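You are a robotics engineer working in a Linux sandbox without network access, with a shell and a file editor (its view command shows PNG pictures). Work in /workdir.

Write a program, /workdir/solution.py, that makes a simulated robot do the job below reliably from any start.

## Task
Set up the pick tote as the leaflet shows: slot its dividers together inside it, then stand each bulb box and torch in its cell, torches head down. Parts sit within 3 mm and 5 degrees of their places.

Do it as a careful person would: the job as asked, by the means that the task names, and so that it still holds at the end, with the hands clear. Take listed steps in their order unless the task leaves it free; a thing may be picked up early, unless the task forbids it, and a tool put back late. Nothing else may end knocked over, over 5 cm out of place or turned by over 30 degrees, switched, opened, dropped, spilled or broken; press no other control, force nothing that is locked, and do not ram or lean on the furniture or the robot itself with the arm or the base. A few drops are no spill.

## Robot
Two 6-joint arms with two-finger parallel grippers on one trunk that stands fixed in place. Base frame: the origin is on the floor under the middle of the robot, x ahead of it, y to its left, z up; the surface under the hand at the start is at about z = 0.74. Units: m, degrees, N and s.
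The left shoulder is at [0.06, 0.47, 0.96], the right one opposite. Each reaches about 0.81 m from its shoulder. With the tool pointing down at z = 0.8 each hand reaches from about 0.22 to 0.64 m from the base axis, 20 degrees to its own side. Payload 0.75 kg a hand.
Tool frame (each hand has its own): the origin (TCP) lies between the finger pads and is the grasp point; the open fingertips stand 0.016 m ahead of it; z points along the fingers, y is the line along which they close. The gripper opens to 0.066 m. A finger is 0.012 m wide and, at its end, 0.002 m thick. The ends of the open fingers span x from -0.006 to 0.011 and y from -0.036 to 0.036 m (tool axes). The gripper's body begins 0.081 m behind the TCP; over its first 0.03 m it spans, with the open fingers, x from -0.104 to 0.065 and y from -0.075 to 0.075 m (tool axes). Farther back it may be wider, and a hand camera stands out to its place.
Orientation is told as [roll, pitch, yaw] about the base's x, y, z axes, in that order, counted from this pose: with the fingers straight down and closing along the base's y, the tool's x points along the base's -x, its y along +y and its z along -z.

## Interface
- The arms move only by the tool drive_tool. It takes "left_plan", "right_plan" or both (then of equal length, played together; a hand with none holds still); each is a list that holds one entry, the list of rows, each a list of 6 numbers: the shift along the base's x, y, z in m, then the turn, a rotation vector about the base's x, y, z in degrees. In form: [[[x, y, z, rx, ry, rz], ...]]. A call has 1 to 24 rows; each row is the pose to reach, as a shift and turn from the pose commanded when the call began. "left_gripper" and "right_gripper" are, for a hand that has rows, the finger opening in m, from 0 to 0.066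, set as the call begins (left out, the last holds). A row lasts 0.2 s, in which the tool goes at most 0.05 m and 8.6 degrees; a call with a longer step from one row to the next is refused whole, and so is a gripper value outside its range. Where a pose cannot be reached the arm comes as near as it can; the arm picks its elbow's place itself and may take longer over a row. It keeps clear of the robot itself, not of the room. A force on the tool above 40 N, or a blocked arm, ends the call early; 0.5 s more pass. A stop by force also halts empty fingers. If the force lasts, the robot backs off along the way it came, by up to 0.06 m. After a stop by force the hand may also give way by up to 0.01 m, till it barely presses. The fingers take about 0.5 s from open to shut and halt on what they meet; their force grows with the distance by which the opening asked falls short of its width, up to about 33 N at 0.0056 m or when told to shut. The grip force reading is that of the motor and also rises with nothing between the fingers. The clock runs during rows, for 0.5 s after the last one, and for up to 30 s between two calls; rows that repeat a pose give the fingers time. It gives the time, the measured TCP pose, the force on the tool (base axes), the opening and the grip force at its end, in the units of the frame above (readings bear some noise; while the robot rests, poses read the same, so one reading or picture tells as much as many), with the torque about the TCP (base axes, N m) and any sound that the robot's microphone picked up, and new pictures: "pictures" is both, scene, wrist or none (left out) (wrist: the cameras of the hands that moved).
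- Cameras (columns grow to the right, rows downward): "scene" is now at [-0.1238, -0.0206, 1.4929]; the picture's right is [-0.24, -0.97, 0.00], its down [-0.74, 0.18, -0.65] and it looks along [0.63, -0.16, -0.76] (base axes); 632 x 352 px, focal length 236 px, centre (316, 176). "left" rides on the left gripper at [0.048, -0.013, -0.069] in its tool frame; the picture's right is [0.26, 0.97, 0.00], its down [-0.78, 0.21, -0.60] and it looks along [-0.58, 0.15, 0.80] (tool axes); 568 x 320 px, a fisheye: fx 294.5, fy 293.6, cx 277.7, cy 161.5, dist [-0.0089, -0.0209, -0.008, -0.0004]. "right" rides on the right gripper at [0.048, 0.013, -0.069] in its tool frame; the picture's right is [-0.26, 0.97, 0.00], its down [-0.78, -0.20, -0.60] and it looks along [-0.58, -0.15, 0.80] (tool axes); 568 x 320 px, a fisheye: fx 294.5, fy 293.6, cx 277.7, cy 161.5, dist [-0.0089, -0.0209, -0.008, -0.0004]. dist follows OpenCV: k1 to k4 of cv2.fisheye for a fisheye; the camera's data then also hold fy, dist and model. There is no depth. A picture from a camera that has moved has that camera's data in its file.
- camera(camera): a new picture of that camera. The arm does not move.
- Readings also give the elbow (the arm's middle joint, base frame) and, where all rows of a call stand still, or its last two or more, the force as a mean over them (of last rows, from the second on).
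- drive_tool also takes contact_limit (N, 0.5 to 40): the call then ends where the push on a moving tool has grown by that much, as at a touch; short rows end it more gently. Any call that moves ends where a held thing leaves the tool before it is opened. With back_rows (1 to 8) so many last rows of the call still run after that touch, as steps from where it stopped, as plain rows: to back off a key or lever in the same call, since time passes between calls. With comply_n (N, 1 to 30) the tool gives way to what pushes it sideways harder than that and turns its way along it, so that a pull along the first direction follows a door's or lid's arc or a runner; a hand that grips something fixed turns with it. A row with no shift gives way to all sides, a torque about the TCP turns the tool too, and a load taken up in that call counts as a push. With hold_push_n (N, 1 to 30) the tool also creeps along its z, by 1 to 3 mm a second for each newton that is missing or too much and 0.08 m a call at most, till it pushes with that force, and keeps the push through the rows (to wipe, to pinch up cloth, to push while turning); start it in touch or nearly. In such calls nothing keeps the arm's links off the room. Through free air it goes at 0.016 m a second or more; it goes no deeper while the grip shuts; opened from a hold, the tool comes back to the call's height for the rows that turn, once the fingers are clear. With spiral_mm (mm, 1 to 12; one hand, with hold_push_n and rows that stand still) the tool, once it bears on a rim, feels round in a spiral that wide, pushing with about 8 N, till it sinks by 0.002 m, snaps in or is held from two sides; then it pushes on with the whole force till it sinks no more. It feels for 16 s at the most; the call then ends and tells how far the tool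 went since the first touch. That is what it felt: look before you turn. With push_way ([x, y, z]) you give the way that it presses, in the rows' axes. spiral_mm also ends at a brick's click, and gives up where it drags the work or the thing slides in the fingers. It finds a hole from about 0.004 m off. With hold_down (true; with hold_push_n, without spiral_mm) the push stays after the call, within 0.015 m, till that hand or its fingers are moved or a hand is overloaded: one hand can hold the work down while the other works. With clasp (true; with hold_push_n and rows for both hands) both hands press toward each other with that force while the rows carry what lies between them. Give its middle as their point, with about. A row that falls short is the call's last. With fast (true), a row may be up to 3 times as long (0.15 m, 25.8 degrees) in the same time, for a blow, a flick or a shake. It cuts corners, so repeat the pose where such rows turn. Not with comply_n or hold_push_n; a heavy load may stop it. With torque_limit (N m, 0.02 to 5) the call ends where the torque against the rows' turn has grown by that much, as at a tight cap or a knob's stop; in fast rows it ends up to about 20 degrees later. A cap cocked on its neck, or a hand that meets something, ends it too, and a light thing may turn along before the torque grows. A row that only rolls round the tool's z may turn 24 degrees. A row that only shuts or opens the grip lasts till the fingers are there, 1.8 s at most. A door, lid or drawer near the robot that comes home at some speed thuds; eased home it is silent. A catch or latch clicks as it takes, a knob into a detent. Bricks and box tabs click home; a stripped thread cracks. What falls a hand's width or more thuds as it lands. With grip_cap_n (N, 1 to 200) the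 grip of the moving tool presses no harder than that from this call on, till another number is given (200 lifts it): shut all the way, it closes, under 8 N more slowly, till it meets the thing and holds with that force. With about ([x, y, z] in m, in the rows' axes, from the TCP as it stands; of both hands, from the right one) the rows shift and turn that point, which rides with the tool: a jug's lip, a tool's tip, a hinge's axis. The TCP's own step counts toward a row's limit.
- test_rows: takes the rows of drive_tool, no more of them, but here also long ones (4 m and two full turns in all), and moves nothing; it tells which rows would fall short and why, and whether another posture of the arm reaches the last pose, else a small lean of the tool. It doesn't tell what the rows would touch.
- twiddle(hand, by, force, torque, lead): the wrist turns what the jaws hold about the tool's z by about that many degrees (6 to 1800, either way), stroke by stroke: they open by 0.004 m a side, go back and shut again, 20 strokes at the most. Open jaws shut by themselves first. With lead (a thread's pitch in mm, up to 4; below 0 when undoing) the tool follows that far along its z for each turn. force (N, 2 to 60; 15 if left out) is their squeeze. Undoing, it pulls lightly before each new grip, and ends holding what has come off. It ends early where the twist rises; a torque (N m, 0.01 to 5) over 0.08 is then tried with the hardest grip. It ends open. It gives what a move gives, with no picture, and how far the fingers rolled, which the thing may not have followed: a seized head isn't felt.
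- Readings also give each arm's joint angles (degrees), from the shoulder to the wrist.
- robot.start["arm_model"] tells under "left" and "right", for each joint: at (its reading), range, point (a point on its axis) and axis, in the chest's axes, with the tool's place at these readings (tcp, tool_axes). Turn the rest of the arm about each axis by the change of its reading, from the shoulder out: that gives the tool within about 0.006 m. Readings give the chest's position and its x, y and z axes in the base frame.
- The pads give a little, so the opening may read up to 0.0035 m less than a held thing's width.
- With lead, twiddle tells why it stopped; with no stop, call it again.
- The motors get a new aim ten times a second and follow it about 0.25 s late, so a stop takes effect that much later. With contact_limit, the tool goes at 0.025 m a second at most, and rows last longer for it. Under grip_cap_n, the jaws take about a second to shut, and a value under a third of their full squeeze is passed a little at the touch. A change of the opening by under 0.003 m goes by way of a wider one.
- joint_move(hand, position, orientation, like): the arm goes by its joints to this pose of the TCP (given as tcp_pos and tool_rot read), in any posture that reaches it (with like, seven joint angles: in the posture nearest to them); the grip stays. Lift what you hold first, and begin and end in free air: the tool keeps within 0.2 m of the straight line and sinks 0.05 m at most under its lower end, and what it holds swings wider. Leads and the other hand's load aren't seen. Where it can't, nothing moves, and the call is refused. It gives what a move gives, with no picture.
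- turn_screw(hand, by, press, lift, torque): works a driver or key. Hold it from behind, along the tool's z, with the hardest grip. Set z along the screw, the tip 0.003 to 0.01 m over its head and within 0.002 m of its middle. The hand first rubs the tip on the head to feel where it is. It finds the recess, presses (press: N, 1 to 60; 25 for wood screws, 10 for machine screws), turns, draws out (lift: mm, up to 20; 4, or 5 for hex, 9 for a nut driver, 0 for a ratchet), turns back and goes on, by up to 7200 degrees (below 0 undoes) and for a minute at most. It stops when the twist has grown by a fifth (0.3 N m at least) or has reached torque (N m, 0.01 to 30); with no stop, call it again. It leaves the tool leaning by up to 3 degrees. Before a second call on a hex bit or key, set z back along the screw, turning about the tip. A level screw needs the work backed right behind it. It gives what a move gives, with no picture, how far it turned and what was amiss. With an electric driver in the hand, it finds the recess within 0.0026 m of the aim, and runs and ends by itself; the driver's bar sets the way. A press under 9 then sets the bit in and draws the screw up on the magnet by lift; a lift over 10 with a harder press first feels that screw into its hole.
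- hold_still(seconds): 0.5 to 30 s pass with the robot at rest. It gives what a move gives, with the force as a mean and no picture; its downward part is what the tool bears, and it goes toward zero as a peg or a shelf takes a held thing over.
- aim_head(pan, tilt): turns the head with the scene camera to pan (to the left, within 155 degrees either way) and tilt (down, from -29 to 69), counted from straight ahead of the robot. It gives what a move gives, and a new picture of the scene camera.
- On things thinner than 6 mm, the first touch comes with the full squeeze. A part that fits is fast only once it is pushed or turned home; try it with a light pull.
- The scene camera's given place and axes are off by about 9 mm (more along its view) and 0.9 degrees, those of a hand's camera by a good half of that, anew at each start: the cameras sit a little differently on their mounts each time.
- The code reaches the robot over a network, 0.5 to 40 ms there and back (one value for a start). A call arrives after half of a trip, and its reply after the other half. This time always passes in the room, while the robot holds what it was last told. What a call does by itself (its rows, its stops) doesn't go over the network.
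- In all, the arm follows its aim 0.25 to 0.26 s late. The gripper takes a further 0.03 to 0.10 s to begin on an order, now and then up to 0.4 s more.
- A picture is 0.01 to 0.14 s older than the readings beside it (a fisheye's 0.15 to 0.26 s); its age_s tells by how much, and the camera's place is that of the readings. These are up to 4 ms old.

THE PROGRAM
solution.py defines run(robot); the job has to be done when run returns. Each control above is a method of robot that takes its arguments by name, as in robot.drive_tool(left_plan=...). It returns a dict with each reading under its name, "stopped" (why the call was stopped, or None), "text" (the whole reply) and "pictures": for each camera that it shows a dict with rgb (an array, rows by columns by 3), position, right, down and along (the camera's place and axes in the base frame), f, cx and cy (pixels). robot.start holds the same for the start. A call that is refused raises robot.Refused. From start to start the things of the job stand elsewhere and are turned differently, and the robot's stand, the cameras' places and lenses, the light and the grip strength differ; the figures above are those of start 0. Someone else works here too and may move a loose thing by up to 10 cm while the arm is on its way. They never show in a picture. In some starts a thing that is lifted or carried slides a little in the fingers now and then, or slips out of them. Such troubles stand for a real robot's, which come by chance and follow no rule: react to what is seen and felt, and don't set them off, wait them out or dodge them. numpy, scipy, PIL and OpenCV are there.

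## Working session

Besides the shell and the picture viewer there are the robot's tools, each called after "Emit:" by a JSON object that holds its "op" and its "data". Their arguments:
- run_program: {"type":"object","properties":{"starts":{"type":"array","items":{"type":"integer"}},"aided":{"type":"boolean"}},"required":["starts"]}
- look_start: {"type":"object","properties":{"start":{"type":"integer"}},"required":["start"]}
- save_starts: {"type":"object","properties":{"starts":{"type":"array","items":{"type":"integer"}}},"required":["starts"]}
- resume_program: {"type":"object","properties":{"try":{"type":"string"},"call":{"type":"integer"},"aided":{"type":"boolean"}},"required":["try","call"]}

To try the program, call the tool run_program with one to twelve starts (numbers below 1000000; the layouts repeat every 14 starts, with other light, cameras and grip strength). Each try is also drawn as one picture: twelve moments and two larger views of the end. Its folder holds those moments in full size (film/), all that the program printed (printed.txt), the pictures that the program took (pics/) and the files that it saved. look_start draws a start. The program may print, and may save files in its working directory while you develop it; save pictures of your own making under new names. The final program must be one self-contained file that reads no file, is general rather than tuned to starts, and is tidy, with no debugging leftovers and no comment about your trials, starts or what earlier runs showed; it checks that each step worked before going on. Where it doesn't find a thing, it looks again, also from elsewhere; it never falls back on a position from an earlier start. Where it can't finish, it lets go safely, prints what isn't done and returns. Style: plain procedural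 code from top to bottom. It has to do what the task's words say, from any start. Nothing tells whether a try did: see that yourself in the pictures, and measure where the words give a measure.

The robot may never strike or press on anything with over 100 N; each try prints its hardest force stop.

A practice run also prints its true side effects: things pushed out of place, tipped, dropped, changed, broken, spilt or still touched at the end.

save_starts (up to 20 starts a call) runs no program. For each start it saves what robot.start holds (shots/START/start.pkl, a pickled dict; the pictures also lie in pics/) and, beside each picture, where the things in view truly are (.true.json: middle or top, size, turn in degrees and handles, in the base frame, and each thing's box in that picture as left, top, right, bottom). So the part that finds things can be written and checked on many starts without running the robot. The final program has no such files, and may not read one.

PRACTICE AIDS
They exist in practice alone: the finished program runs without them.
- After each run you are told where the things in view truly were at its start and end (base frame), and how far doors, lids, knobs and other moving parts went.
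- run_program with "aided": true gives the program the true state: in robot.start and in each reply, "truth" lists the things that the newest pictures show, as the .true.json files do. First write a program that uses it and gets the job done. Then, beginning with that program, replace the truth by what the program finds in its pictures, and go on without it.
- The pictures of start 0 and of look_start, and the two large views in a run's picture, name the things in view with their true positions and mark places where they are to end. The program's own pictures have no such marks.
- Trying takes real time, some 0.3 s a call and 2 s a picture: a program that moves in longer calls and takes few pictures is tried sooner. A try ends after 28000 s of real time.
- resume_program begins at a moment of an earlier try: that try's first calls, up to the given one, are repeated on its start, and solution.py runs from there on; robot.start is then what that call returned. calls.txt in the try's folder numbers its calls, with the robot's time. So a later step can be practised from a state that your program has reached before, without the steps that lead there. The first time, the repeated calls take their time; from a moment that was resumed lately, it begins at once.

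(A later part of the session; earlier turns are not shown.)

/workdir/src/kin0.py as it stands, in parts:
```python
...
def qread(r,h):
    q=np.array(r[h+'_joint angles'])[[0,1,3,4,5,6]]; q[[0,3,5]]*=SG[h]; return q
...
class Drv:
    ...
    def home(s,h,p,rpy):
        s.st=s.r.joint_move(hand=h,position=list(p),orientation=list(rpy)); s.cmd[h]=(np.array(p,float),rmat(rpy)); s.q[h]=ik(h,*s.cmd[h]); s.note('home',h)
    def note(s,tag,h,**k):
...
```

Emit:
{"op": "run_program", "data": {"starts": [0,5,8,10], "aided": true}}

```text
start 0: the program ran to its end; ended at 97 s after 57 calls; force stops 0; side effects: none; picture: runs/005_start0/film.png
truly, at the start (base frame, m): long divider middle [0.343, -0.08, 0.774], turned -90.0 degrees; short divider middle [0.383, 0.125, 0.774], turned -90.0 degrees; short divider middle [0.458, 0.125, 0.774], turned -90.0 degrees; short divider middle [0.533, 0.125, 0.774], turned -90.0 degrees; candle bulb box middle [0.379, -0.261, 0.796], turned 159.0 degrees; candle bulb box middle [0.32, 0.166, 0.796], turned -107.0 degrees; oven bulb box middle [0.385, 0.263, 0.796], turned -165.0 degrees; fridge bulb box middle [0.618, -0.317, 0.792], turned -123.0 degrees; red pocket torch middle [0.491, -0.394, 0.805], turned 166.0 degrees; green pocket torch middle [0.455, -0.326, 0.805], turned -179.0 degrees; green pocket torch middle [0.397, -0.579, 0.757], turned 155.0 degrees; red pocket torch middle [0.569, -0.191, 0.805], turned -176.0 degrees; pick tote middle [0.466, -0.08, 0.777], turned -90.0 degrees; tote kit board middle [0.443, -0.08, 0.751], turned -90.0 degrees
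truly, at the end (base frame, m): long divider middle [0.343, -0.08, 0.774], turned -90.0 degrees; short divider middle [0.383, 0.125, 0.774], turned -90.0 degrees; short divider middle [0.458, 0.125, 0.774], turned -90.0 degrees; short divider middle [0.533, 0.125, 0.774], turned -90.0 degrees; candle bulb box middle [0.379, -0.261, 0.796], turned 159.0 degrees; candle bulb box middle [0.32, 0.166, 0.796], turned -107.0 degrees; oven bulb box middle [0.385, 0.263, 0.796], turned -165.0 degrees; fridge bulb box middle [0.618, -0.317, 0.792], turned -123.0 degrees; red pocket torch middle [0.491, -0.394, 0.805], turned 166.0 degrees; green pocket torch middle [0.455, -0.326, 0.805], turned -179.0 degrees; green pocket torch middle [0.397, -0.579, 0.757], turned 155.0 degrees; red pocket torch middle [0.569, -0.191, 0.805], turned -176.0 degrees; shipping label middle [0.543, 0.465, 0.815], turned -90.0 degrees; label feeder middle [0.569, 0.465, 0.777], turned -90.0 degrees

start 5: the program ran to its end; ended at 96 s after 57 calls; force stops 0; side effects: none; picture: runs/005_start5/film.png
truly, at the start (base frame, m): long divider middle [0.293, -0.13, 0.774], turned -90.0 degrees; short divider middle [0.333, 0.075, 0.774], turned -90.0 degrees; short divider middle [0.408, 0.075, 0.774], turned -90.0 degrees; short divider middle [0.483, 0.075, 0.774], turned -90.0 degrees; candle bulb box middle [0.456, -0.308, 0.796], turned -179.0 degrees; candle bulb box middle [0.432, 0.195, 0.796], turned 35.0 degrees; oven bulb box middle [0.587, 0.198, 0.787], turned 105.0 degrees; fridge bulb box middle [0.358, -0.602, 0.761], turned -116.0 degrees; red pocket torch middle [0.298, -0.382, 0.805], turned -48.0 degrees; green pocket torch middle [0.536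, -0.188, 0.805], turned 81.0 degrees; green pocket torch middle [0.4, -0.473, 0.805], turned -171.0 degrees; red pocket torch middle [0.282, -0.634, 0.758], turned -179.0 degrees; pick tote middle [0.415, -0.13, 0.777], turned -90.0 degrees; tote kit board middle [0.393, -0.13, 0.751], turned -90.0 degrees; shipping label middle [0.493, 0.415, 0.815], turned -90.0 degrees; label feeder middle [0.519, 0.415, 0.777], turned -90.0 degrees
truly, at the end (base frame, m): long divider middle [0.293, -0.13, 0.774], turned -90.0 degrees; short divider middle [0.333, 0.075, 0.774], turned -90.0 degrees; short divider middle [0.408, 0.075, 0.774], turned -90.0 degrees; short divider middle [0.483, 0.075, 0.774], turned -90.0 degrees; candle bulb box middle [0.456, -0.308, 0.796], turned -179.0 degrees; candle bulb box middle [0.432, 0.195, 0.796], turned 35.0 degrees; oven bulb box middle [0.587, 0.198, 0.787], turned 105.0 degrees; fridge bulb box middle [0.358, -0.602, 0.761], turned -116.0 degrees; red pocket torch middle [0.298, -0.382, 0.805], turned -48.0 degrees; green pocket torch middle [0.536, -0.188, 0.805], turned 81.0 degrees; green pocket torch middle [0.4, -0.473, 0.805], turned -171.0 degrees; red pocket torch middle [0.282, -0.634, 0.758], turned -179.0 degrees; shipping label middle [0.493, 0.415, 0.815], turned -90.0 degrees; label feeder middle [0.519, 0.415, 0.777], turned -90.0 degrees; pick tote middle [0.415, -0.13, 0.777], turned -90.0 degrees; tote kit board middle [0.393, -0.13, 0.751], turned -90.0 degrees

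start 8: the program ran to its end; ended at 95 s after 57 calls; force stops 0; side effects: none; picture: runs/005_start8/film.png
truly, at the start (base frame, m): long divider middle [0.343, -0.03, 0.774], turned -90.0 degrees; short divider middle [0.383, 0.175, 0.774], turned -90.0 degrees; short divider middle [0.458, 0.175, 0.774], turned -90.0 degrees; short divider middle [0.533, 0.175, 0.774], turned -90.0 degrees; candle bulb box middle [0.337, -0.36, 0.796], turned -5.0 degrees; candle bulb box middle [0.618, 0.333, 0.792], turned 32.0 degrees; oven bulb box middle [0.522, 0.339, 0.796], turned -167.0 degrees; fridge bulb box middle [0.432, -0.197, 0.796], turned 17.0 degrees; red pocket torch middle [0.579, -0.11, 0.805], turned -56.0 degrees; green pocket torch middle [0.617, -0.206, 0.796], turned -36.0 degrees; green pocket torch middle [0.528, -0.215, 0.805], turned 14.0 degrees; red pocket torch middle [0.689, -0.395, 0.757], turned 96.0 degrees; pick tote middle [0.465, -0.03, 0.777], turned -90.0 degrees; tote kit board middle [0.443, -0.03, 0.751], turned -90.0 degrees; shipping label middle [0.543, 0.515, 0.815], turned -90.0 degrees; label feeder middle [0.569, 0.515, 0.777], turned -90.0 degrees
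truly, at the end (base frame, m): long divider middle [0.343, -0.03, 0.774], turned -90.0 degrees; short divider middle [0.383, 0.175, 0.774], turned -90.0 degrees; short divider middle [0.458, 0.175, 0.774], turned -90.0 degrees; short divider middle [0.533, 0.175, 0.774], turned -90.0 degrees; candle bulb box middle [0.337, -0.36, 0.796], turned -5.0 degrees; candle bulb box middle [0.618, 0.333, 0.792], turned 32.0 degrees; oven bulb box middle [0.522, 0.339, 0.796], turned -167.0 degrees; fridge bulb box middle [0.432, -0.197, 0.796], turned 17.0 degrees; red pocket torch middle [0.579, -0.11, 0.805], turned -56.0 degrees; green pocket torch middle [0.617, -0.206, 0.796], turned -36.0 degrees; green pocket torch middle [0.528, -0.215, 0.805], turned 14.0 degrees; red pocket torch middle [0.689, -0.395, 0.757], turned 96.0 degrees; shipping label middle [0.543, 0.515, 0.815], turned -90.0 degrees; label feeder middle [0.569, 0.515, 0.777], turned -90.0 degrees

start 10: the program ran to its end; ended at 94 s after 57 calls; force stops 0; side effects: none; picture: runs/005_start10/film.png
truly, at the start (base frame, m): long divider middle [0.343, 0.02, 0.774], turned -90.0 degrees; short divider middle [0.383, 0.225, 0.774], turned -90.0 degrees; short divider middle [0.458, 0.225, 0.774], turned -90.0 degrees; short divider middle [0.533, 0.225, 0.774], turned -90.0 degrees; candle bulb box middle [0.575, 0.096, 0.796], turned 60.0 degrees; candle bulb box middle [0.308, 0.182, 0.796], turned -4.0 degrees; oven bulb box middle [0.324, 0.31, 0.796], turned 150.0 degrees; fridge bulb box middle [0.422, -0.149, 0.796], turned 177.0 degrees; red pocket torch middle [0.353, -0.239, 0.805], turned -30.0 degrees; green pocket torch middle [0.626, -0.079, 0.796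], turned -88.0 degrees; green pocket torch middle [0.69, -0.347, 0.757], turned 85.0 degrees; red pocket torch middle [0.497, -0.169, 0.805], turned 8.0 degrees; pick tote middle [0.465, 0.02, 0.777], turned -90.0 degrees; tote kit board middle [0.443, 0.02, 0.751], turned -90.0 degrees; shipping label middle [0.543, 0.565, 0.815], turned -90.0 degrees; label feeder middle [0.569, 0.565, 0.777], turned -90.0 degrees
truly, at the end (base frame, m): long divider middle [0.343, 0.02, 0.774], turned -90.0 degrees; short divider middle [0.383, 0.225, 0.774], turned -90.0 degrees; short divider middle [0.458, 0.225, 0.774], turned -90.0 degrees; short divider middle [0.533, 0.225, 0.774], turned -90.0 degrees; candle bulb box middle [0.575, 0.096, 0.796], turned 60.0 degrees; candle bulb box middle [0.308, 0.182, 0.796], turned -4.0 degrees; oven bulb box middle [0.324, 0.31, 0.796], turned 150.0 degrees; fridge bulb box middle [0.422, -0.149, 0.796], turned 177.0 degrees; red pocket torch middle [0.353, -0.239, 0.805], turned -30.0 degrees; green pocket torch middle [0.626, -0.079, 0.796], turned -88.0 degrees; green pocket torch middle [0.69, -0.347, 0.757], turned 85.0 degrees; red pocket torch middle [0.497, -0.169, 0.805], turned 8.0 degrees; shipping label middle [0.543, 0.565, 0.815], turned -90.0 degrees
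```

```bash
cd /workdir; python3 - <<'E'
import cv2,numpy as np
def crop(f,x0,y0,w,h,s=5,g=0.55):
    im=cv2.imread('runs/003_start0/pics/'+f+'.png')[::-1,::-1]
    im=(255*(im[y0:y0+h,x0:x0+w]/255.)**g).astype(np.uint8)
    return cv2.resize(im,None,fx=s,fy=s,interpolation=cv2.INTER_CUBIC)
a=[crop('025_right',220,115,180,130),crop('019_right',260,50,180,150)[:650],crop('045_left',200,70,180,130),crop('033_right',170,170,180,130)]
cv2.imwrite('view/a.png',np.vstack([np.hstack(a[:2]),np.hstack(a[2:])]))
E
```

```text
(no output)
```

View /workdir/view/a.png

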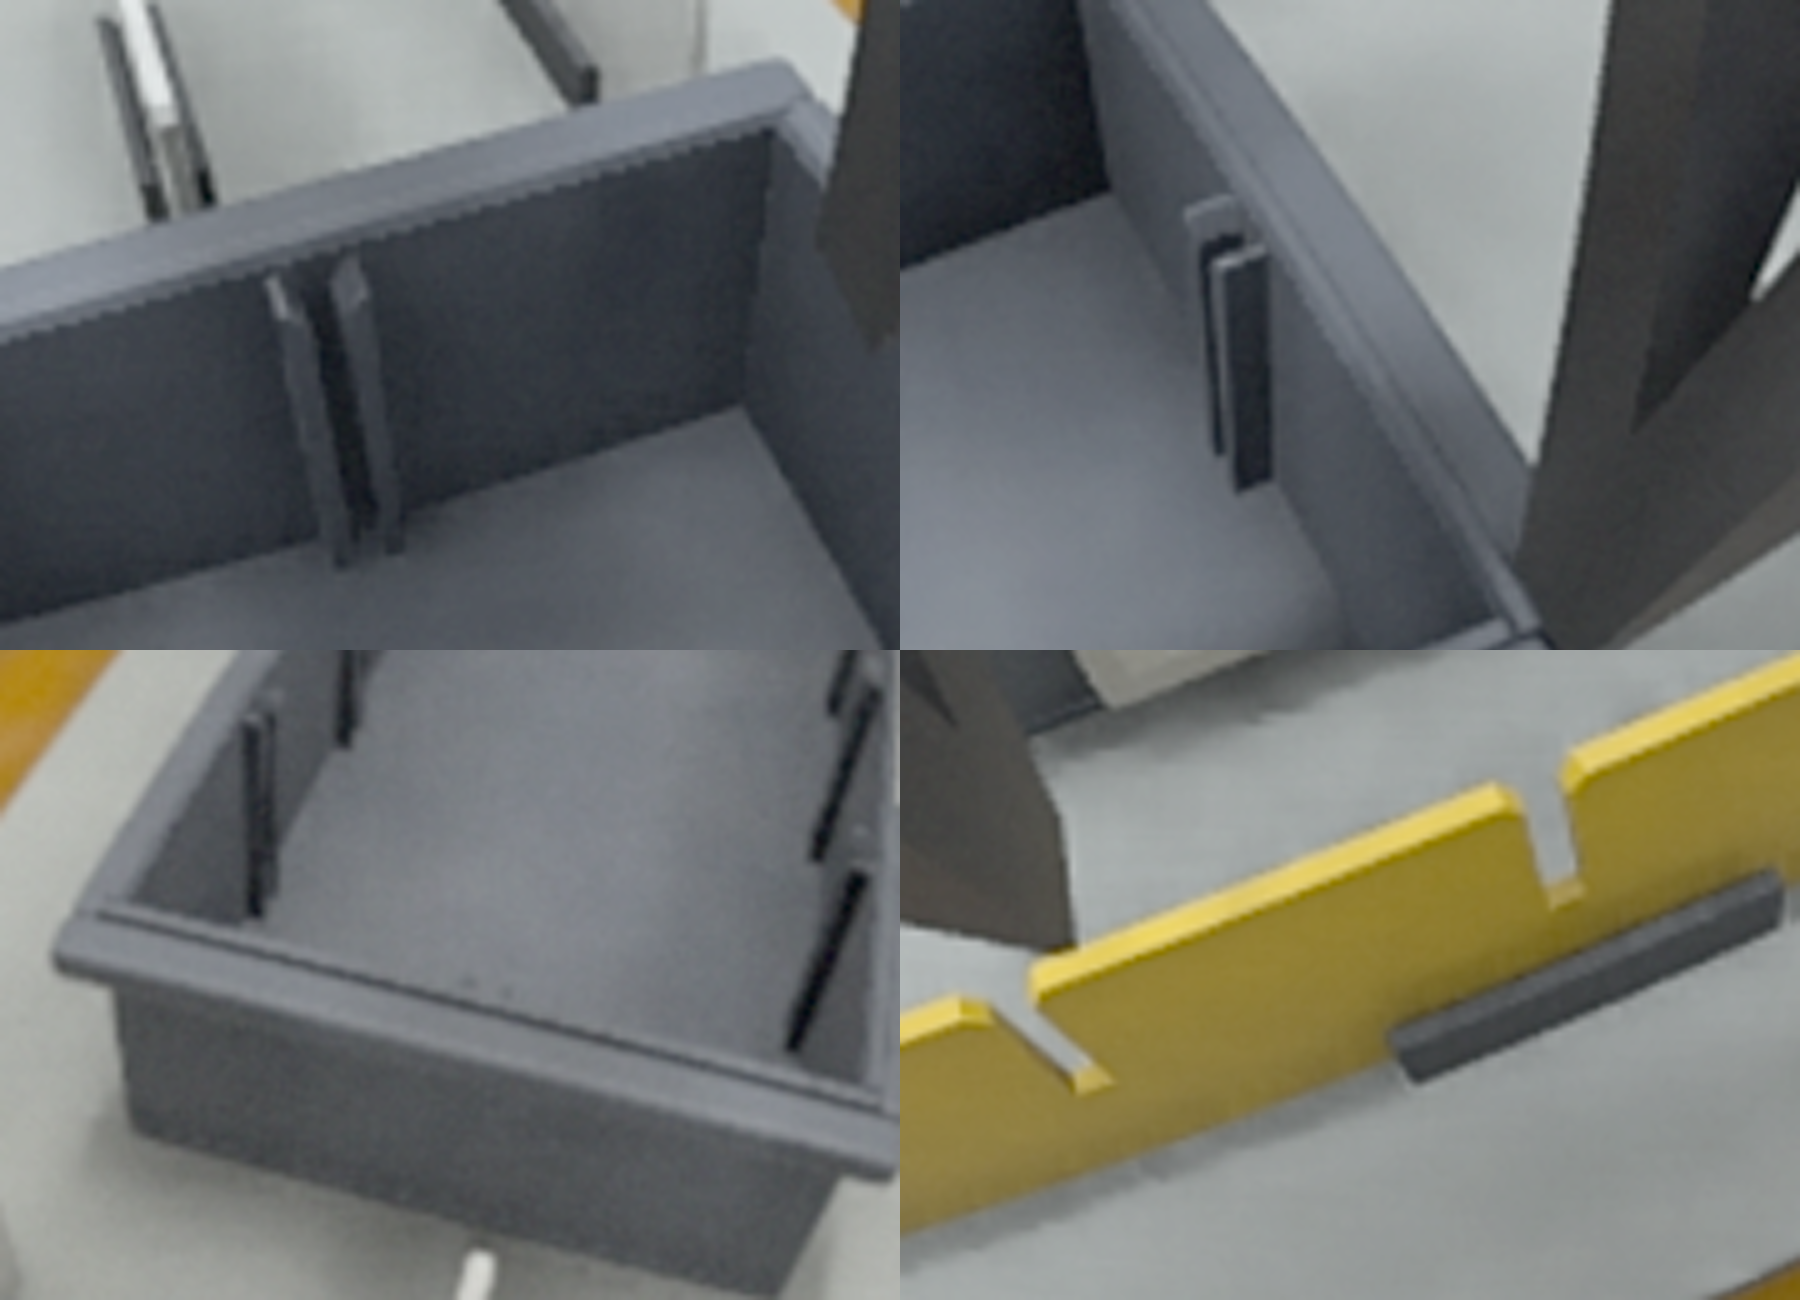

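```bash
cd /workdir; cat > src/vis0.py <<'E'
import numpy as np, cv2
from scipy.spatial.transform import Rotation as Rot
def rotv(v): return cv2.Rodrigues(np.asarray(v,float))[0]
def logr(R): return Rot.from_matrix(R).as_rotvec()
def make_view(pic):
    rgb=pic['rgb'].astype(np.float32)
    v=dict(rgb=rgb,img=cv2.GaussianBlur(rgb,(0,0),0.6),p=np.array(pic['position'],float),f=np.array([pic['f'],pic.get('fy',pic['f'])]),c=np.array([pic['cx'],pic['cy']]),dist=pic.get('dist'))
    U,_,V=np.linalg.svd(np.array([pic['right'],pic['down'],pic['along']]).T); v['R']=U@V
    v['free']=np.ones(rgb.shape[:2],bool)
    return v
def proj_cam(v,X):
    if v['dist'] is None: return X[...,:2]/np.maximum(X[...,2:],1e-3)*v['f']+v['c']
    r=np.hypot(X[...,0],X[...,1])+1e-12; t=np.minimum(np.arctan2(r,X[...,2]),1.5); k=v['dist']; t2=t*t
    return X[...,:2]*(t*(1+t2*(k[0]+t2*(k[1]+t2*(k[2]+t2*k[3]))))/r)[...,None]*v['f']+v['c']
def project(v,X): return proj_cam(v,(X-v['p'])@v['R'])
def rays(v,uv):
    m=(uv-v['c'])/v['f']
    if v['dist'] is None: d=np.concatenate([m,np.ones(m.shape[:-1]+(1,))],-1); d/=np.linalg.norm(d,axis=-1,keepdims=True)
    else:
        r=np.linalg.norm(m,axis=-1)+1e-12; t=r.copy(); k=v['dist']
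        for _ in range(8): t2=t*t; t=np.minimum(r/(1+t2*(k[0]+t2*(k[1]+t2*(k[2]+t2*k[3])))),1.4)
        d=np.concatenate([m*(np.sin(t)/r)[...,None],np.cos(t)[...,None]],-1)
    return d@v['R'].T
def sample(img,uv):
    s=uv.shape[:-1]; u=uv.reshape(-1,2).astype(np.float32); n=len(u); pad=(-n)%1024
    u=np.concatenate([u,np.zeros((pad,2),np.float32)]).reshape(-1,1024,2)
    o=cv2.remap(img,u,None,cv2.INTER_LINEAR,borderMode=cv2.BORDER_REPLICATE)
    return o.reshape((-1,)+img.shape[2:])[:n].reshape(s+img.shape[2:])
COL=dict(tote=(62,64,74),board=(135,140,138),wood=(150,95,22),white=(205,205,200),yellow=(200,165,50),black=(42,42,44),
         blue=(45,90,175),orange=(200,95,45),purple=(90,45,150),red=(125,18,20),green=(20,85,32),cream=(200,198,175))
def cast(bodies,o,d):
    n=len(d); best=np.full(n,9.); col=np.zeros((n,3)); who=np.full(n,-1)
    for bi,b in enumerate(bodies):
        ob=(o-b['p'])@b['R']; db=d@b['R']
        if 'lo' in b:
            inv=1/np.where(np.abs(db)<1e-9,1e-9,db)
            a=(b['lo'].min(0)-ob)*inv; c=(b['hi'].max(0)-ob)*inv
            idx=np.nonzero(np.minimum(a,c).max(1)<np.maximum(a,c).min(1))[0]
            if len(idx)==0: continue
            a=(b['lo']-ob)[None]*inv[idx,None]; c=(b['hi']-ob)[None]*inv[idx,None]
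            tn=np.minimum(a,c); t0=tn.max(2); t1=np.maximum(a,c).min(2)
            t0=np.where((t0<t1)&(t0>0),t0,9.); k=t0.argmin(1); r=np.arange(len(idx)); t=t0[r,k]; ax=tn[r,k].argmax(1)
            nz=-np.sign(db[idx,ax])*b['R'][2,ax]
            m=t<best[idx]; i=idx[m]; best[i]=t[m]; who[i]=bi; col[i]=b['col'][k[m]]*(0.62+0.38*np.clip(nz[m],-0.5,1))[:,None]
    return best,col,who
CORN=np.array([[i,j,k] for i in(0,1) for j in(0,1) for k in(0,1)])
EDG=[(a,b) for a in range(8) for b in range(a+1,8) if np.abs(CORN[a]-CORN[b]).sum()==1]
def body(boxes,p,R=np.eye(3),step=0.005,name='',edges=True,ref=None):
    lo=np.array([[min(b[0],b[1]),min(b[2],b[3]),min(b[4],b[5])] for b in boxes]); hi=np.array([[max(b[0],b[1]),max(b[2],b[3]),max(b[4],b[5])] for b in boxes])
    P=[];T=[];cnt=[];it=iter(ref['cnt']) if ref else None
    for l,h,b in zip(lo,hi,boxes):
        if len(b)>7: continue
        C=l+CORN*(h-l)
        for i,j in EDG:
            L=np.linalg.norm(C[j]-C[i]); n=next(it) if it else int(L/step+0.3); cnt.append(n)
            if n: P.append(C[i]+np.outer((np.arange(n)+0.5)/n,C[j]-C[i])); T.append(np.tile((C[j]-C[i])/L,(n,1)))
    return dict(name=name,lo=lo,hi=hi,col=np.array([COL[b[6]] for b in boxes],float),p=np.array(p,float),R=R,P=np.vstack(P) if P else np.zeros((0,3)),T=np.vstack(T) if P else np.zeros((0,3)),cnt=cnt)
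def edges(v,bodies,side=1.3):
    X=np.vstack([b['P']@b['R'].T+b['p'] for b in bodies]); T=np.vstack([b['T']@b['R'].T for b in bodies]); who=np.concatenate([np.full(len(b['P']),i) for i,b in enumerate(bodies)])
    uv=project(v,X); H,W=v['free'].shape
    i=np.nonzero((uv[:,0]>3)&(uv[:,0]<W-4)&(uv[:,1]>3)&(uv[:,1]<H-4)&((X-v['p'])@v['R'][:,2]>0.02))[0]
    i=i[v['free'][uv[i,1].round().astype(int),uv[i,0].round().astype(int)]]
    t=project(v,X[i]+1e-4*T[i])-uv[i]; L=np.linalg.norm(t,axis=1); ok=L>0.02; i=i[ok]; t=t[ok]/L[ok,None]; n=t[:,::-1]*[-1,1]; N=len(i)
    off=np.array([-side,-0.15,0.15,side])
    dep,col,hit=cast(bodies,v['p'],rays(v,(uv[i][None]+off[:,None,None]*n[None]).reshape(-1,2)))
    dep=dep.reshape(4,N);col=col.reshape(4,N,3); dist=np.linalg.norm(X[i]-v['p'],axis=1)
    d=col[2]-col[1]; mag=np.linalg.norm(d,axis=1)/(col[1]+col[2]+20).mean(1)
    ok=(dep[1:3].min(0)>dist-0.0012)&(dep[1:3].min(0)<dist+0.0012)&(mag>0.2)&(np.abs(col[0]-col[1]).sum(1)<1)&(np.abs(col[3]-col[2]).sum(1)<1)
    i=i[ok]
    return dict(i=i,X=X[i],uv=uv[i],n=n[ok],t=t[ok],d=d[ok]/np.linalg.norm(d[ok],axis=1,keepdims=True),mag=mag[ok],who=who[i])
def profiles(v,e,reach):
    s=np.arange(-reach-1,reach+1.1,1.0)
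    g=e['uv'][:,None,None]+s[None,:,None,None]*e['n'][:,None,None]+np.array([-1.2,0,1.2])[None,None,:,None]*e['t'][:,None,None]
    c=sample(v['img'],g).mean(2)
    return np.einsum('nsk,nk->ns',c[:,2:]-c[:,:-2],e['d']),c[:,1:-1].mean(2)+12
def match(v,e,reach):
    g,lum=profiles(v,e,reach); r=g/lum; s=np.arange(-reach,reach+0.1)
    pk=np.zeros(g.shape,bool); pk[:,1:-1]=(g[:,1:-1]>=g[:,:-2])&(g[:,1:-1]>g[:,2:])&(r[:,1:-1]>0.07)
    sc=np.where(pk,np.minimum(r/(0.6*e['mag'][:,None]),1)*np.exp(-0.5*(s/(0.6*reach))**2),0); k=np.clip(sc.argmax(1),1,len(s)-2); a=np.arange(len(k))
    den=g[a,k-1]-2*g[a,k]+g[a,k+1]
    off=s[k]+np.clip(0.5*(g[a,k-1]-g[a,k+1])/np.minimum(den,-1e-6),-0.6,0.6)
    return off,np.where(sc.max(1)>0,np.minimum(r[a,k]/0.3,1),0)
def grad(v,e):
    h=1e-5; return np.stack([((project(v,e['X']+h*a)-e['uv'])*e['n']).sum(1)/h for a in np.eye(3)],1)
def cam_jac(v,e):
    G=grad(v,e); return -np.hstack([G,np.cross(e['X']-v['p'],G)])
def fit_cam(v,bodies,reaches=(8,5,3,2,2),sp=0.01,sr=0.06):
    p0,R0=v['p'].copy(),v['R'].copy(); W=np.diag(1/np.array([sp]*3+[sr]*3)**2)
    for reach in reaches:
        e=edges(v,bodies); off,w=match(v,e,reach); J=cam_jac(v,e); x0=np.r_[v['p']-p0,logr(v['R']@R0.T)]; x=np.zeros(6)
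        for k in range(5):
            sc=max(0.6,reach/3*0.7**k); ww=w/(1+((off-J@x)/sc)**2)**2/sc**2/4
            Hh=(J.T*ww)@J+W; x=np.linalg.solve(Hh,(J.T*ww)@off-W@x0)
        v['p']=v['p']+x[:3]; v['R']=rotv(x[3:])@v['R']
    r=off-J@x; good=(w>0)&(np.abs(r)<0.8)
    return good.sum(),len(r),np.linalg.inv(Hh),r[good].std()
def coarse(v,bodies,deg=7,step=0.7,top=1):
    e=edges(v,bodies); k=np.random.default_rng(0).permutation(len(e['i']))[:250]; e={a:b[k] for a,b in e.items()}
    reach=int(np.radians(deg)*v['f'][0]*1.9)+4
    g,lum=profiles(v,e,reach); r=np.clip(g/lum/(0.6*e['mag'][:,None]),0,1).astype(np.float32)
    r=cv2.GaussianBlur(cv2.dilate(r,np.ones((1,3))),(7,1),1.3)
    J=cam_jac(v,e)[:,3:]@v['R']; a=np.radians(np.arange(-deg,deg+0.01,step)); G=np.stack(np.meshgrid(a,a,a[::2]),-1).reshape(-1,3)
    s=np.clip((G@J.T).round().astype(int)+reach,0,2*reach); sc=r[np.arange(len(J))[None],s].mean(1)
    out=[]
    for _ in range(top):
        b=sc.argmax(); out.append(v['R']@rotv(G[b])); sc[np.linalg.norm(G-G[b],axis=1)<np.radians(2)]=0
    return out
def draw(v,bodies,s=2,gamma=0.7):
    im=cv2.resize((255*(v['rgb']/255)**gamma).astype(np.uint8)[...,::-1],None,fx=s,fy=s,interpolation=cv2.INTER_CUBIC)
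    e=edges(v,bodies); off,w=match(v,e,2)
    for u,o,ww in zip(e['uv'],off,w): cv2.circle(im,tuple(((u+0.5)*s-0.5).round().astype(int)),1,(0,255,0) if ww>0 and abs(o)<0.8 else (0,0,255),-1)
    return im
E
cat > calib1.py <<'E'
import sys; sys.path.insert(0,'src')
from kin0 import *; from vis0 import *
np.set_printoptions(precision=2,suppress=True,linewidth=170)
G0=dict(tx=0.025,ix=0.056,iy=0.1125,wall=0.0025,ox=0.0635,oy=0.1245,top=0.806,ftop=0.804,fbot=0.801,floor=0.752,lx=0.0685,ly=0.042,ltop=0.806,lbot=0.768,lin=0.059,
        gap=0.002,rib=0.0025,ribd=0.004,ribh=0.796,pitch=0.056,slot=0.002,slotz=0.774,stl=0.025,stw=0.006,sth=0.763,lL=0.1115,sL=0.055,dh=0.799,board=0.749,bx=0.145,by=0.4,th=0.0015)
def kit(g,b,ref=None,truth=None):
    z=0.749; ix,iy,w=g['ix'],g['iy'],g['wall']; B=[]
    B.append((-ix,ix,-iy,iy,z,g['floor'],'tote',0))
    for s in(-1,1):
        B+=[(s*ix,s*(ix+w),-iy-w,iy+w,z,g['top'],'tote'),(-ix,ix,s*iy,s*(iy+w),z,g['top'],'tote'),(s*(ix+w),s*g['ox'],-g['oy'],g['oy'],g['fbot'],g['ftop'],'tote'),(-ix-w,ix+w,s*(iy+w),s*g['oy'],g['fbot'],g['ftop'],'tote')]
    B.append((-ix,ix,-iy,iy,z,g['floor'],'tote'))
    B.append((-g['lx'],-g['lin'],-g['ly'],g['ly'],g['lbot'],g['ltop'],'white'))
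    for s in(-1,1):
        for r in(-1,1):
            B.append((r*g['gap'],r*(g['gap']+g['rib']),s*iy,s*(iy-g['ribd']),z,g['ribh'],'tote'))
            for k in(-1,0,1): B.append((s*ix,s*(ix-g['ribd']),k*g['pitch']+r*g['gap'],k*g['pitch']+r*(g['gap']+g['rib']),z,g['ribh'],'tote'))
    th=g['th']; ys=[-g['lL']]+[k*g['pitch']+r*g['slot'] for k in(-1,0,1) for r in(-1,1)]+[g['lL']]
    L=[(-th,th,ys[i],ys[i+1],z,g['dh'] if i%2==0 else g['slotz'],'yellow') for i in range(7)]
    S=[(-th,th,-g['sL'],g['sL'],z,g['dh'],'white')]
    st=[(-0.1,0),(-0.06,0.205),(0.015,0.205),(0.09,0.205)]
    Bd=[(-g['bx'],g['bx'],-g['by'],g['by'],0.74,g['board'],'board'),(-1,1,-1.5,1.5,0.7,0.74,'wood',0)]+[(x+r*0.002,x+r*g['stw'],y-g['stl'],y+g['stl'],z,g['sth'],'black') for x,y in st for r in(-1,1)]
    o=np.array([b[0],b[1],0]); spec=[(Bd,o,0.008),(B,o+[g['tx'],0,0],0.005),(L,o+[-0.1,0,0],0.005)]+[(S,o+[x,y,0],0.005) for x,y in st[1:]]
    return [body(s,p,step=stp,ref=ref[i] if ref else None) for i,(s,p,stp) in enumerate(spec)]
def fmask(h):
    m=np.ones((320,568),np.uint8)
    polys=[[(0,0),(150,0),(212,200),(212,238),(0,200)],[(392,0),(378,165),(394,192),(568,100),(568,0)]]
    for p in polys:
        p=np.array(p); p=[567,319]-p if h=='right' else np.c_[p[:,0]-12,319-p[:,1]]
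        cv2.fillPoly(m,[p.astype(np.int32)],0)
    return m
def load(run):
    log=pickle.load(open(run+'/log.pkl','rb')); tr={t['name']:t for t in log[0]['r']['truth']}; b=tr['tote kit board']['centre']; V=[]
    for h in('right','left'):
        E=[e for e in log if e['tag']=='pic' and e['h']==h]
        mx=np.max([e['r']['pictures'][h]['rgb'].max(2) for e in E],0); free=cv2.erode((cv2.medianBlur(mx,5)>95).astype(np.uint8),np.ones((9,9)))>0
        for e in E:
            v=make_view(e['r']['pictures'][h]); v['free']=free; v['h']=h; v['e']=e; v['p0']=v['p'].copy(); v['R0']=v['R'].copy(); V.append(v)
    return b,V,log
if __name__=='__main__':
  for s in (0,5,8,10):
    b,V,log=load(f'runs/005_start{s}'); K=kit(G0,b); out=[]
    t=time.time()
    for v in V:
        best=None
        for R in coarse(v,K,top=3):
            w=dict(v,R=R); r=fit_cam(w,K)
            if best is None or r[0]>best[0][0]: best=(r,w)
        r,w=best; v.update(w); out.append((v['p'],v['R'],r[0],r[1]))
        if s==0: print(v['h'],r[0],r[1],round(r[3],2),(v['p']-v['p0'])*1000,np.degrees(logr(v['R']@v['R0'].T)),qread(v['e']['r'],v['h']))
    print(time.time()-t)
    pickle.dump(out,open(f'poses{s}.pkl','wb'))
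    if s==0: cv2.imwrite('view/a.png',np.vstack([np.hstack([draw(V[i],K,1.5),draw(V[i+3],K,1.5)]) for i in(1,12,30)]))
E
python3 calib1.py
```

```text
right 202 653 0.28 [-10.06   3.56  -1.47] [ 7.85  1.46 -5.78] [ 33.7  28.4  76.    7.9  68.3 -72.2]
right 243 657 0.33 [-7.29 -0.61  4.19] [ 6.84  3.53 -2.99] [ 37.4  42.6  48.4   1.4  89.1 -67.5]
right 199 668 0.29 [-7.6  -1.83 -4.27] [ 8.21  0.97 -5.22] [ 33.1  32.8  72.7   5.3  72.8 -66.6]
right 580 695 0.33 [ -8.32 -11.74  -3.43] [10.3   3.97 -2.88] [ 37.9  33.2  64.6  -2.3  82.3 -61.7]
right 445 593 0.3 [-6.   -8.22  3.52] [ 8.51  3.02 -6.03] [ 38.8  17.5  98.3   6.2  47.7 -54.9]
right 283 579 0.34 [-4.95 -4.28  3.87] [ 9.11  2.79 -5.38] [ 37.3  20.4  93.    8.8  59.7 -44.7]
right 261 541 0.36 [ -1.   -12.4    7.22] [ 9.13  3.99 -4.07] [ 39.5  28.3  79.    5.   62.8 -42. ]
right 193 573 0.36 [-2.41  4.82  3.31] [ 8.61  4.1  -4.99] [ 41.8  27.   86.2  -0.1  57.9 -39.2]
right 254 510 0.38 [-0.47 -2.51 -1.09] [ 8.69  3.79 -5.52] [ 40.7  12.6 105.   -1.3  47.4 -37.2]
right 138 656 0.37 [-1.95 -2.83 -3.13] [ 7.01  6.8  -3.18] [ 52.1  14.1 100.5 -24.1  56.3 -34.2]
right 309 549 0.36 [-7.16 -0.89  2.2 ] [ 8.07  5.54 -3.98] [ 49.4  36.   67.8  -6.5  72.5 -26.1]
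right 124 518 0.44 [ 2.69 -5.22 -4.34] [ 7.65  5.   -3.3 ] [ 48.6  23.1  93.1 -17.1  56.7 -22. ]
right 147 520 0.38 [1.58 1.8  2.67] [ 4.17  7.33 -4.07] [ 55.5  24.5  88.1 -26.4  65.7 -21.6]
right 111 535 0.4 [-1.36 -1.91 -0.05] [ 1.38  7.6  -4.87] [ 61.   20.4 104.8 -48.2  51.8 -12.2]
right 128 463 0.38 [ 0.74 -1.45  5.57] [ 7.59  1.73 -5.26] [ 39.8  14.2 105.6   8.1  42.7  -8.7]
right 152 616 0.38 [ 0.68 -3.88  6.81] [ 2.83  7.02 -4.77] [ 56.9  17.2 105.5 -40.1  50.7  -3. ]
right 353 484 0.35 [ 1.65  2.58 15.34] [ 9.    2.09 -5.95] [35.  18.2 93.  19.  63.9 11.9]
right 178 571 0.32 [5.   6.07 6.58] [ 5.49  5.67 -5.67] [52.3 39.2 53.5  0.  87.8 51.1]
right 203 558 0.45 [-2.58 -5.66  8.75] [ 5.67  7.85 -5.35] [ 61.7  34.1  72.2 -19.1  70.4  55.7]
right 114 544 0.4 [1.97 1.52 3.09] [ 5.54  0.93 -5.6 ] [46.  37.2 67.  12.5 67.9 71.1]
right 137 594 0.31 [ 2.23 -4.11 -2.05] [ 5.87  4.66 -0.15] [35.7 45.8 42.3 20.8 87.7 92.4]
right 103 456 0.36 [ 0.35 -4.27  4.08] [1.2  5.65 1.09] [43.4 42.3 54.8  2.6 81.4 97.8]
right 313 391 0.34 [ 7.44 -8.35 15.12] [ 7.02  7.17 -4.76] [ 59.6  24.7  87.2 -17.3  51.8 117.3]
right 102 411 0.35 [ 3.22 -0.41  3.96] [ 2.99  1.05 -4.67] [ 45.7  24.4  88.3   2.3  44.5 140.2]
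right 139 630 0.38 [-4.2  -0.42  6.43] [ 6.95 -0.12 -5.8 ] [ 30.2  24.1  87.1  25.   52.3 145.1]
right 481 556 0.34 [  8.07 -16.41  10.13] [ 8.76  6.34 -2.67] [ 51.8  39.9  57.   -9.2  70.7 160.8]
left 386 458 0.3 [ 1.9   3.35 -3.24] [ 0.65  1.19 -1.74] [ -56.9   46.1   50.3    6.2   63.7 -162.2]
left 411 499 0.34 [-0.97  2.92 -1.41] [ 0.26 -0.4  -1.84] [ -44.5   50.8   44.3  -14.9   60.9 -158.5]
left 406 496 0.3 [ 2.85  1.22 -0.91] [ 0.19 -0.45 -1.36] [ -44.6   36.5   75.7  -30.1   33.2 -137.7]
left 390 480 0.34 [ 2.07  3.31 -2.2 ] [-0.1   0.04 -1.24] [ -50.7   40.8   61.5   -6.6   49.5 -112. ]
left 429 556 0.39 [ 4.42  3.53 -0.72] [ 0.08  0.59 -1.73] [-63.2  44.4  52.7   7.4  65.9 -73.5]
left 386 478 0.32 [ 2.95  2.48 -1.19] [-0.78 -1.08 -1.37] [-39.6  42.6  59.3 -33.8  62.8 -53.5]
left 467 672 0.38 [ 4.17  1.95 -1.24] [-0.08  0.9  -1.54] [-66.1  40.9  64.6  14.9  60.3 -39.8]
left 314 468 0.33 [4.13 0.54 0.23] [ 0.07  1.02 -1.59] [-58.7  48.4  46.5  10.7  74.7 -22.8]
left 395 552 0.33 [ 4.4   1.61 -2.55] [ 0.5   2.15 -1.07] [-69.9  43.3  64.8  38.6  71.4  11.6]
left 353 502 0.3 [ 4.47  2.22 -2.87] [ 0.13  1.41 -1.94] [-65.7  45.8  54.7  26.7  77.9  15.5]
left 340 516 0.33 [ 3.86 -0.39 -1.69] [ 0.17  1.28 -1.26] [-63.1  33.   76.1  25.4  60.3  15.8]
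left 253 418 0.31 [ 3.4   0.41 -1.91] [-0.53  0.7  -1.84] [-53.3  38.2  65.7   3.7  62.3  24.7]
left 311 465 0.29 [ 3.48 -0.42 -1.08] [-0.75  0.39 -1.65] [-50.7  34.3  73.9  -2.2  52.5  26.1]
left 305 388 0.33 [ 3.36  1.21 -2.48] [-0.81  1.68 -2.07] [-60.9  49.5  42.2  10.8  78.3  28.8]
left 294 422 0.34 [ 3.88  1.16 -2.13] [-0.49  1.66 -1.51] [-58.4  43.3  58.3  15.3  69.5  29.1]
left 333 455 0.29 [ 3.42  0.66 -3.59] [-0.52  2.15 -1.91] [-62.9  45.8  50.1  20.6  81.9  29.4]
left 376 573 0.31 [ 3.69 -0.95 -1.35] [ 0.14  1.15 -1.13] [-59.   28.7  86.6  20.4  48.   29.8]
left 289 406 0.34 [ 3.06  1.86 -3.33] [ 0.01  2.13 -1.56] [-63.7  47.5  53.3  32.9  74.2  31.7]
left 333 476 0.37 [ 2.4   1.91 -3.73] [-0.73  0.6  -2.12] [-53.7  47.4  46.5   1.8  77.3  32.5]
left 372 534 0.33 [ 2.4   0.28 -0.83] [-1.29 -0.04 -1.81] [-46.6  42.1  59.3 -14.   65.6  38.2]
left 387 528 0.31 [ 2.09  0.87 -3.57] [-0.38  1.5  -1.86] [-58.1  45.5  50.5  17.9  69.8  39.2]
left 389 508 0.32 [ 2.39  0.64 -3.86] [-0.36  1.62 -1.93] [-58.6  50.8  42.1  19.6  83.   40.7]
left 414 608 0.33 [ 3.35 -0.5  -0.97] [ 0.14  0.71 -1.34] [-53.7  33.8  79.   12.6  42.9  50.6]
left 376 562 0.38 [ 2.53 -1.12 -0.97] [-1.18 -0.04 -1.68] [-42.1  35.5  72.8 -14.7  52.6  59.1]
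left 432 653 0.32 [ 1.87 -2.1  -1.4 ] [-1.47  0.09 -1.54] [-41.1  33.3  75.6 -14.3  56.1  64.1]
left 366 549 0.35 [ 0.96 -1.19 -1.07] [-1.62  0.54 -2.09] [-37.8  58.9  27.7 -18.3  83.9  81.4]
53.752371072769165
47.155353307724
44.591960430145264
52.19423818588257
```

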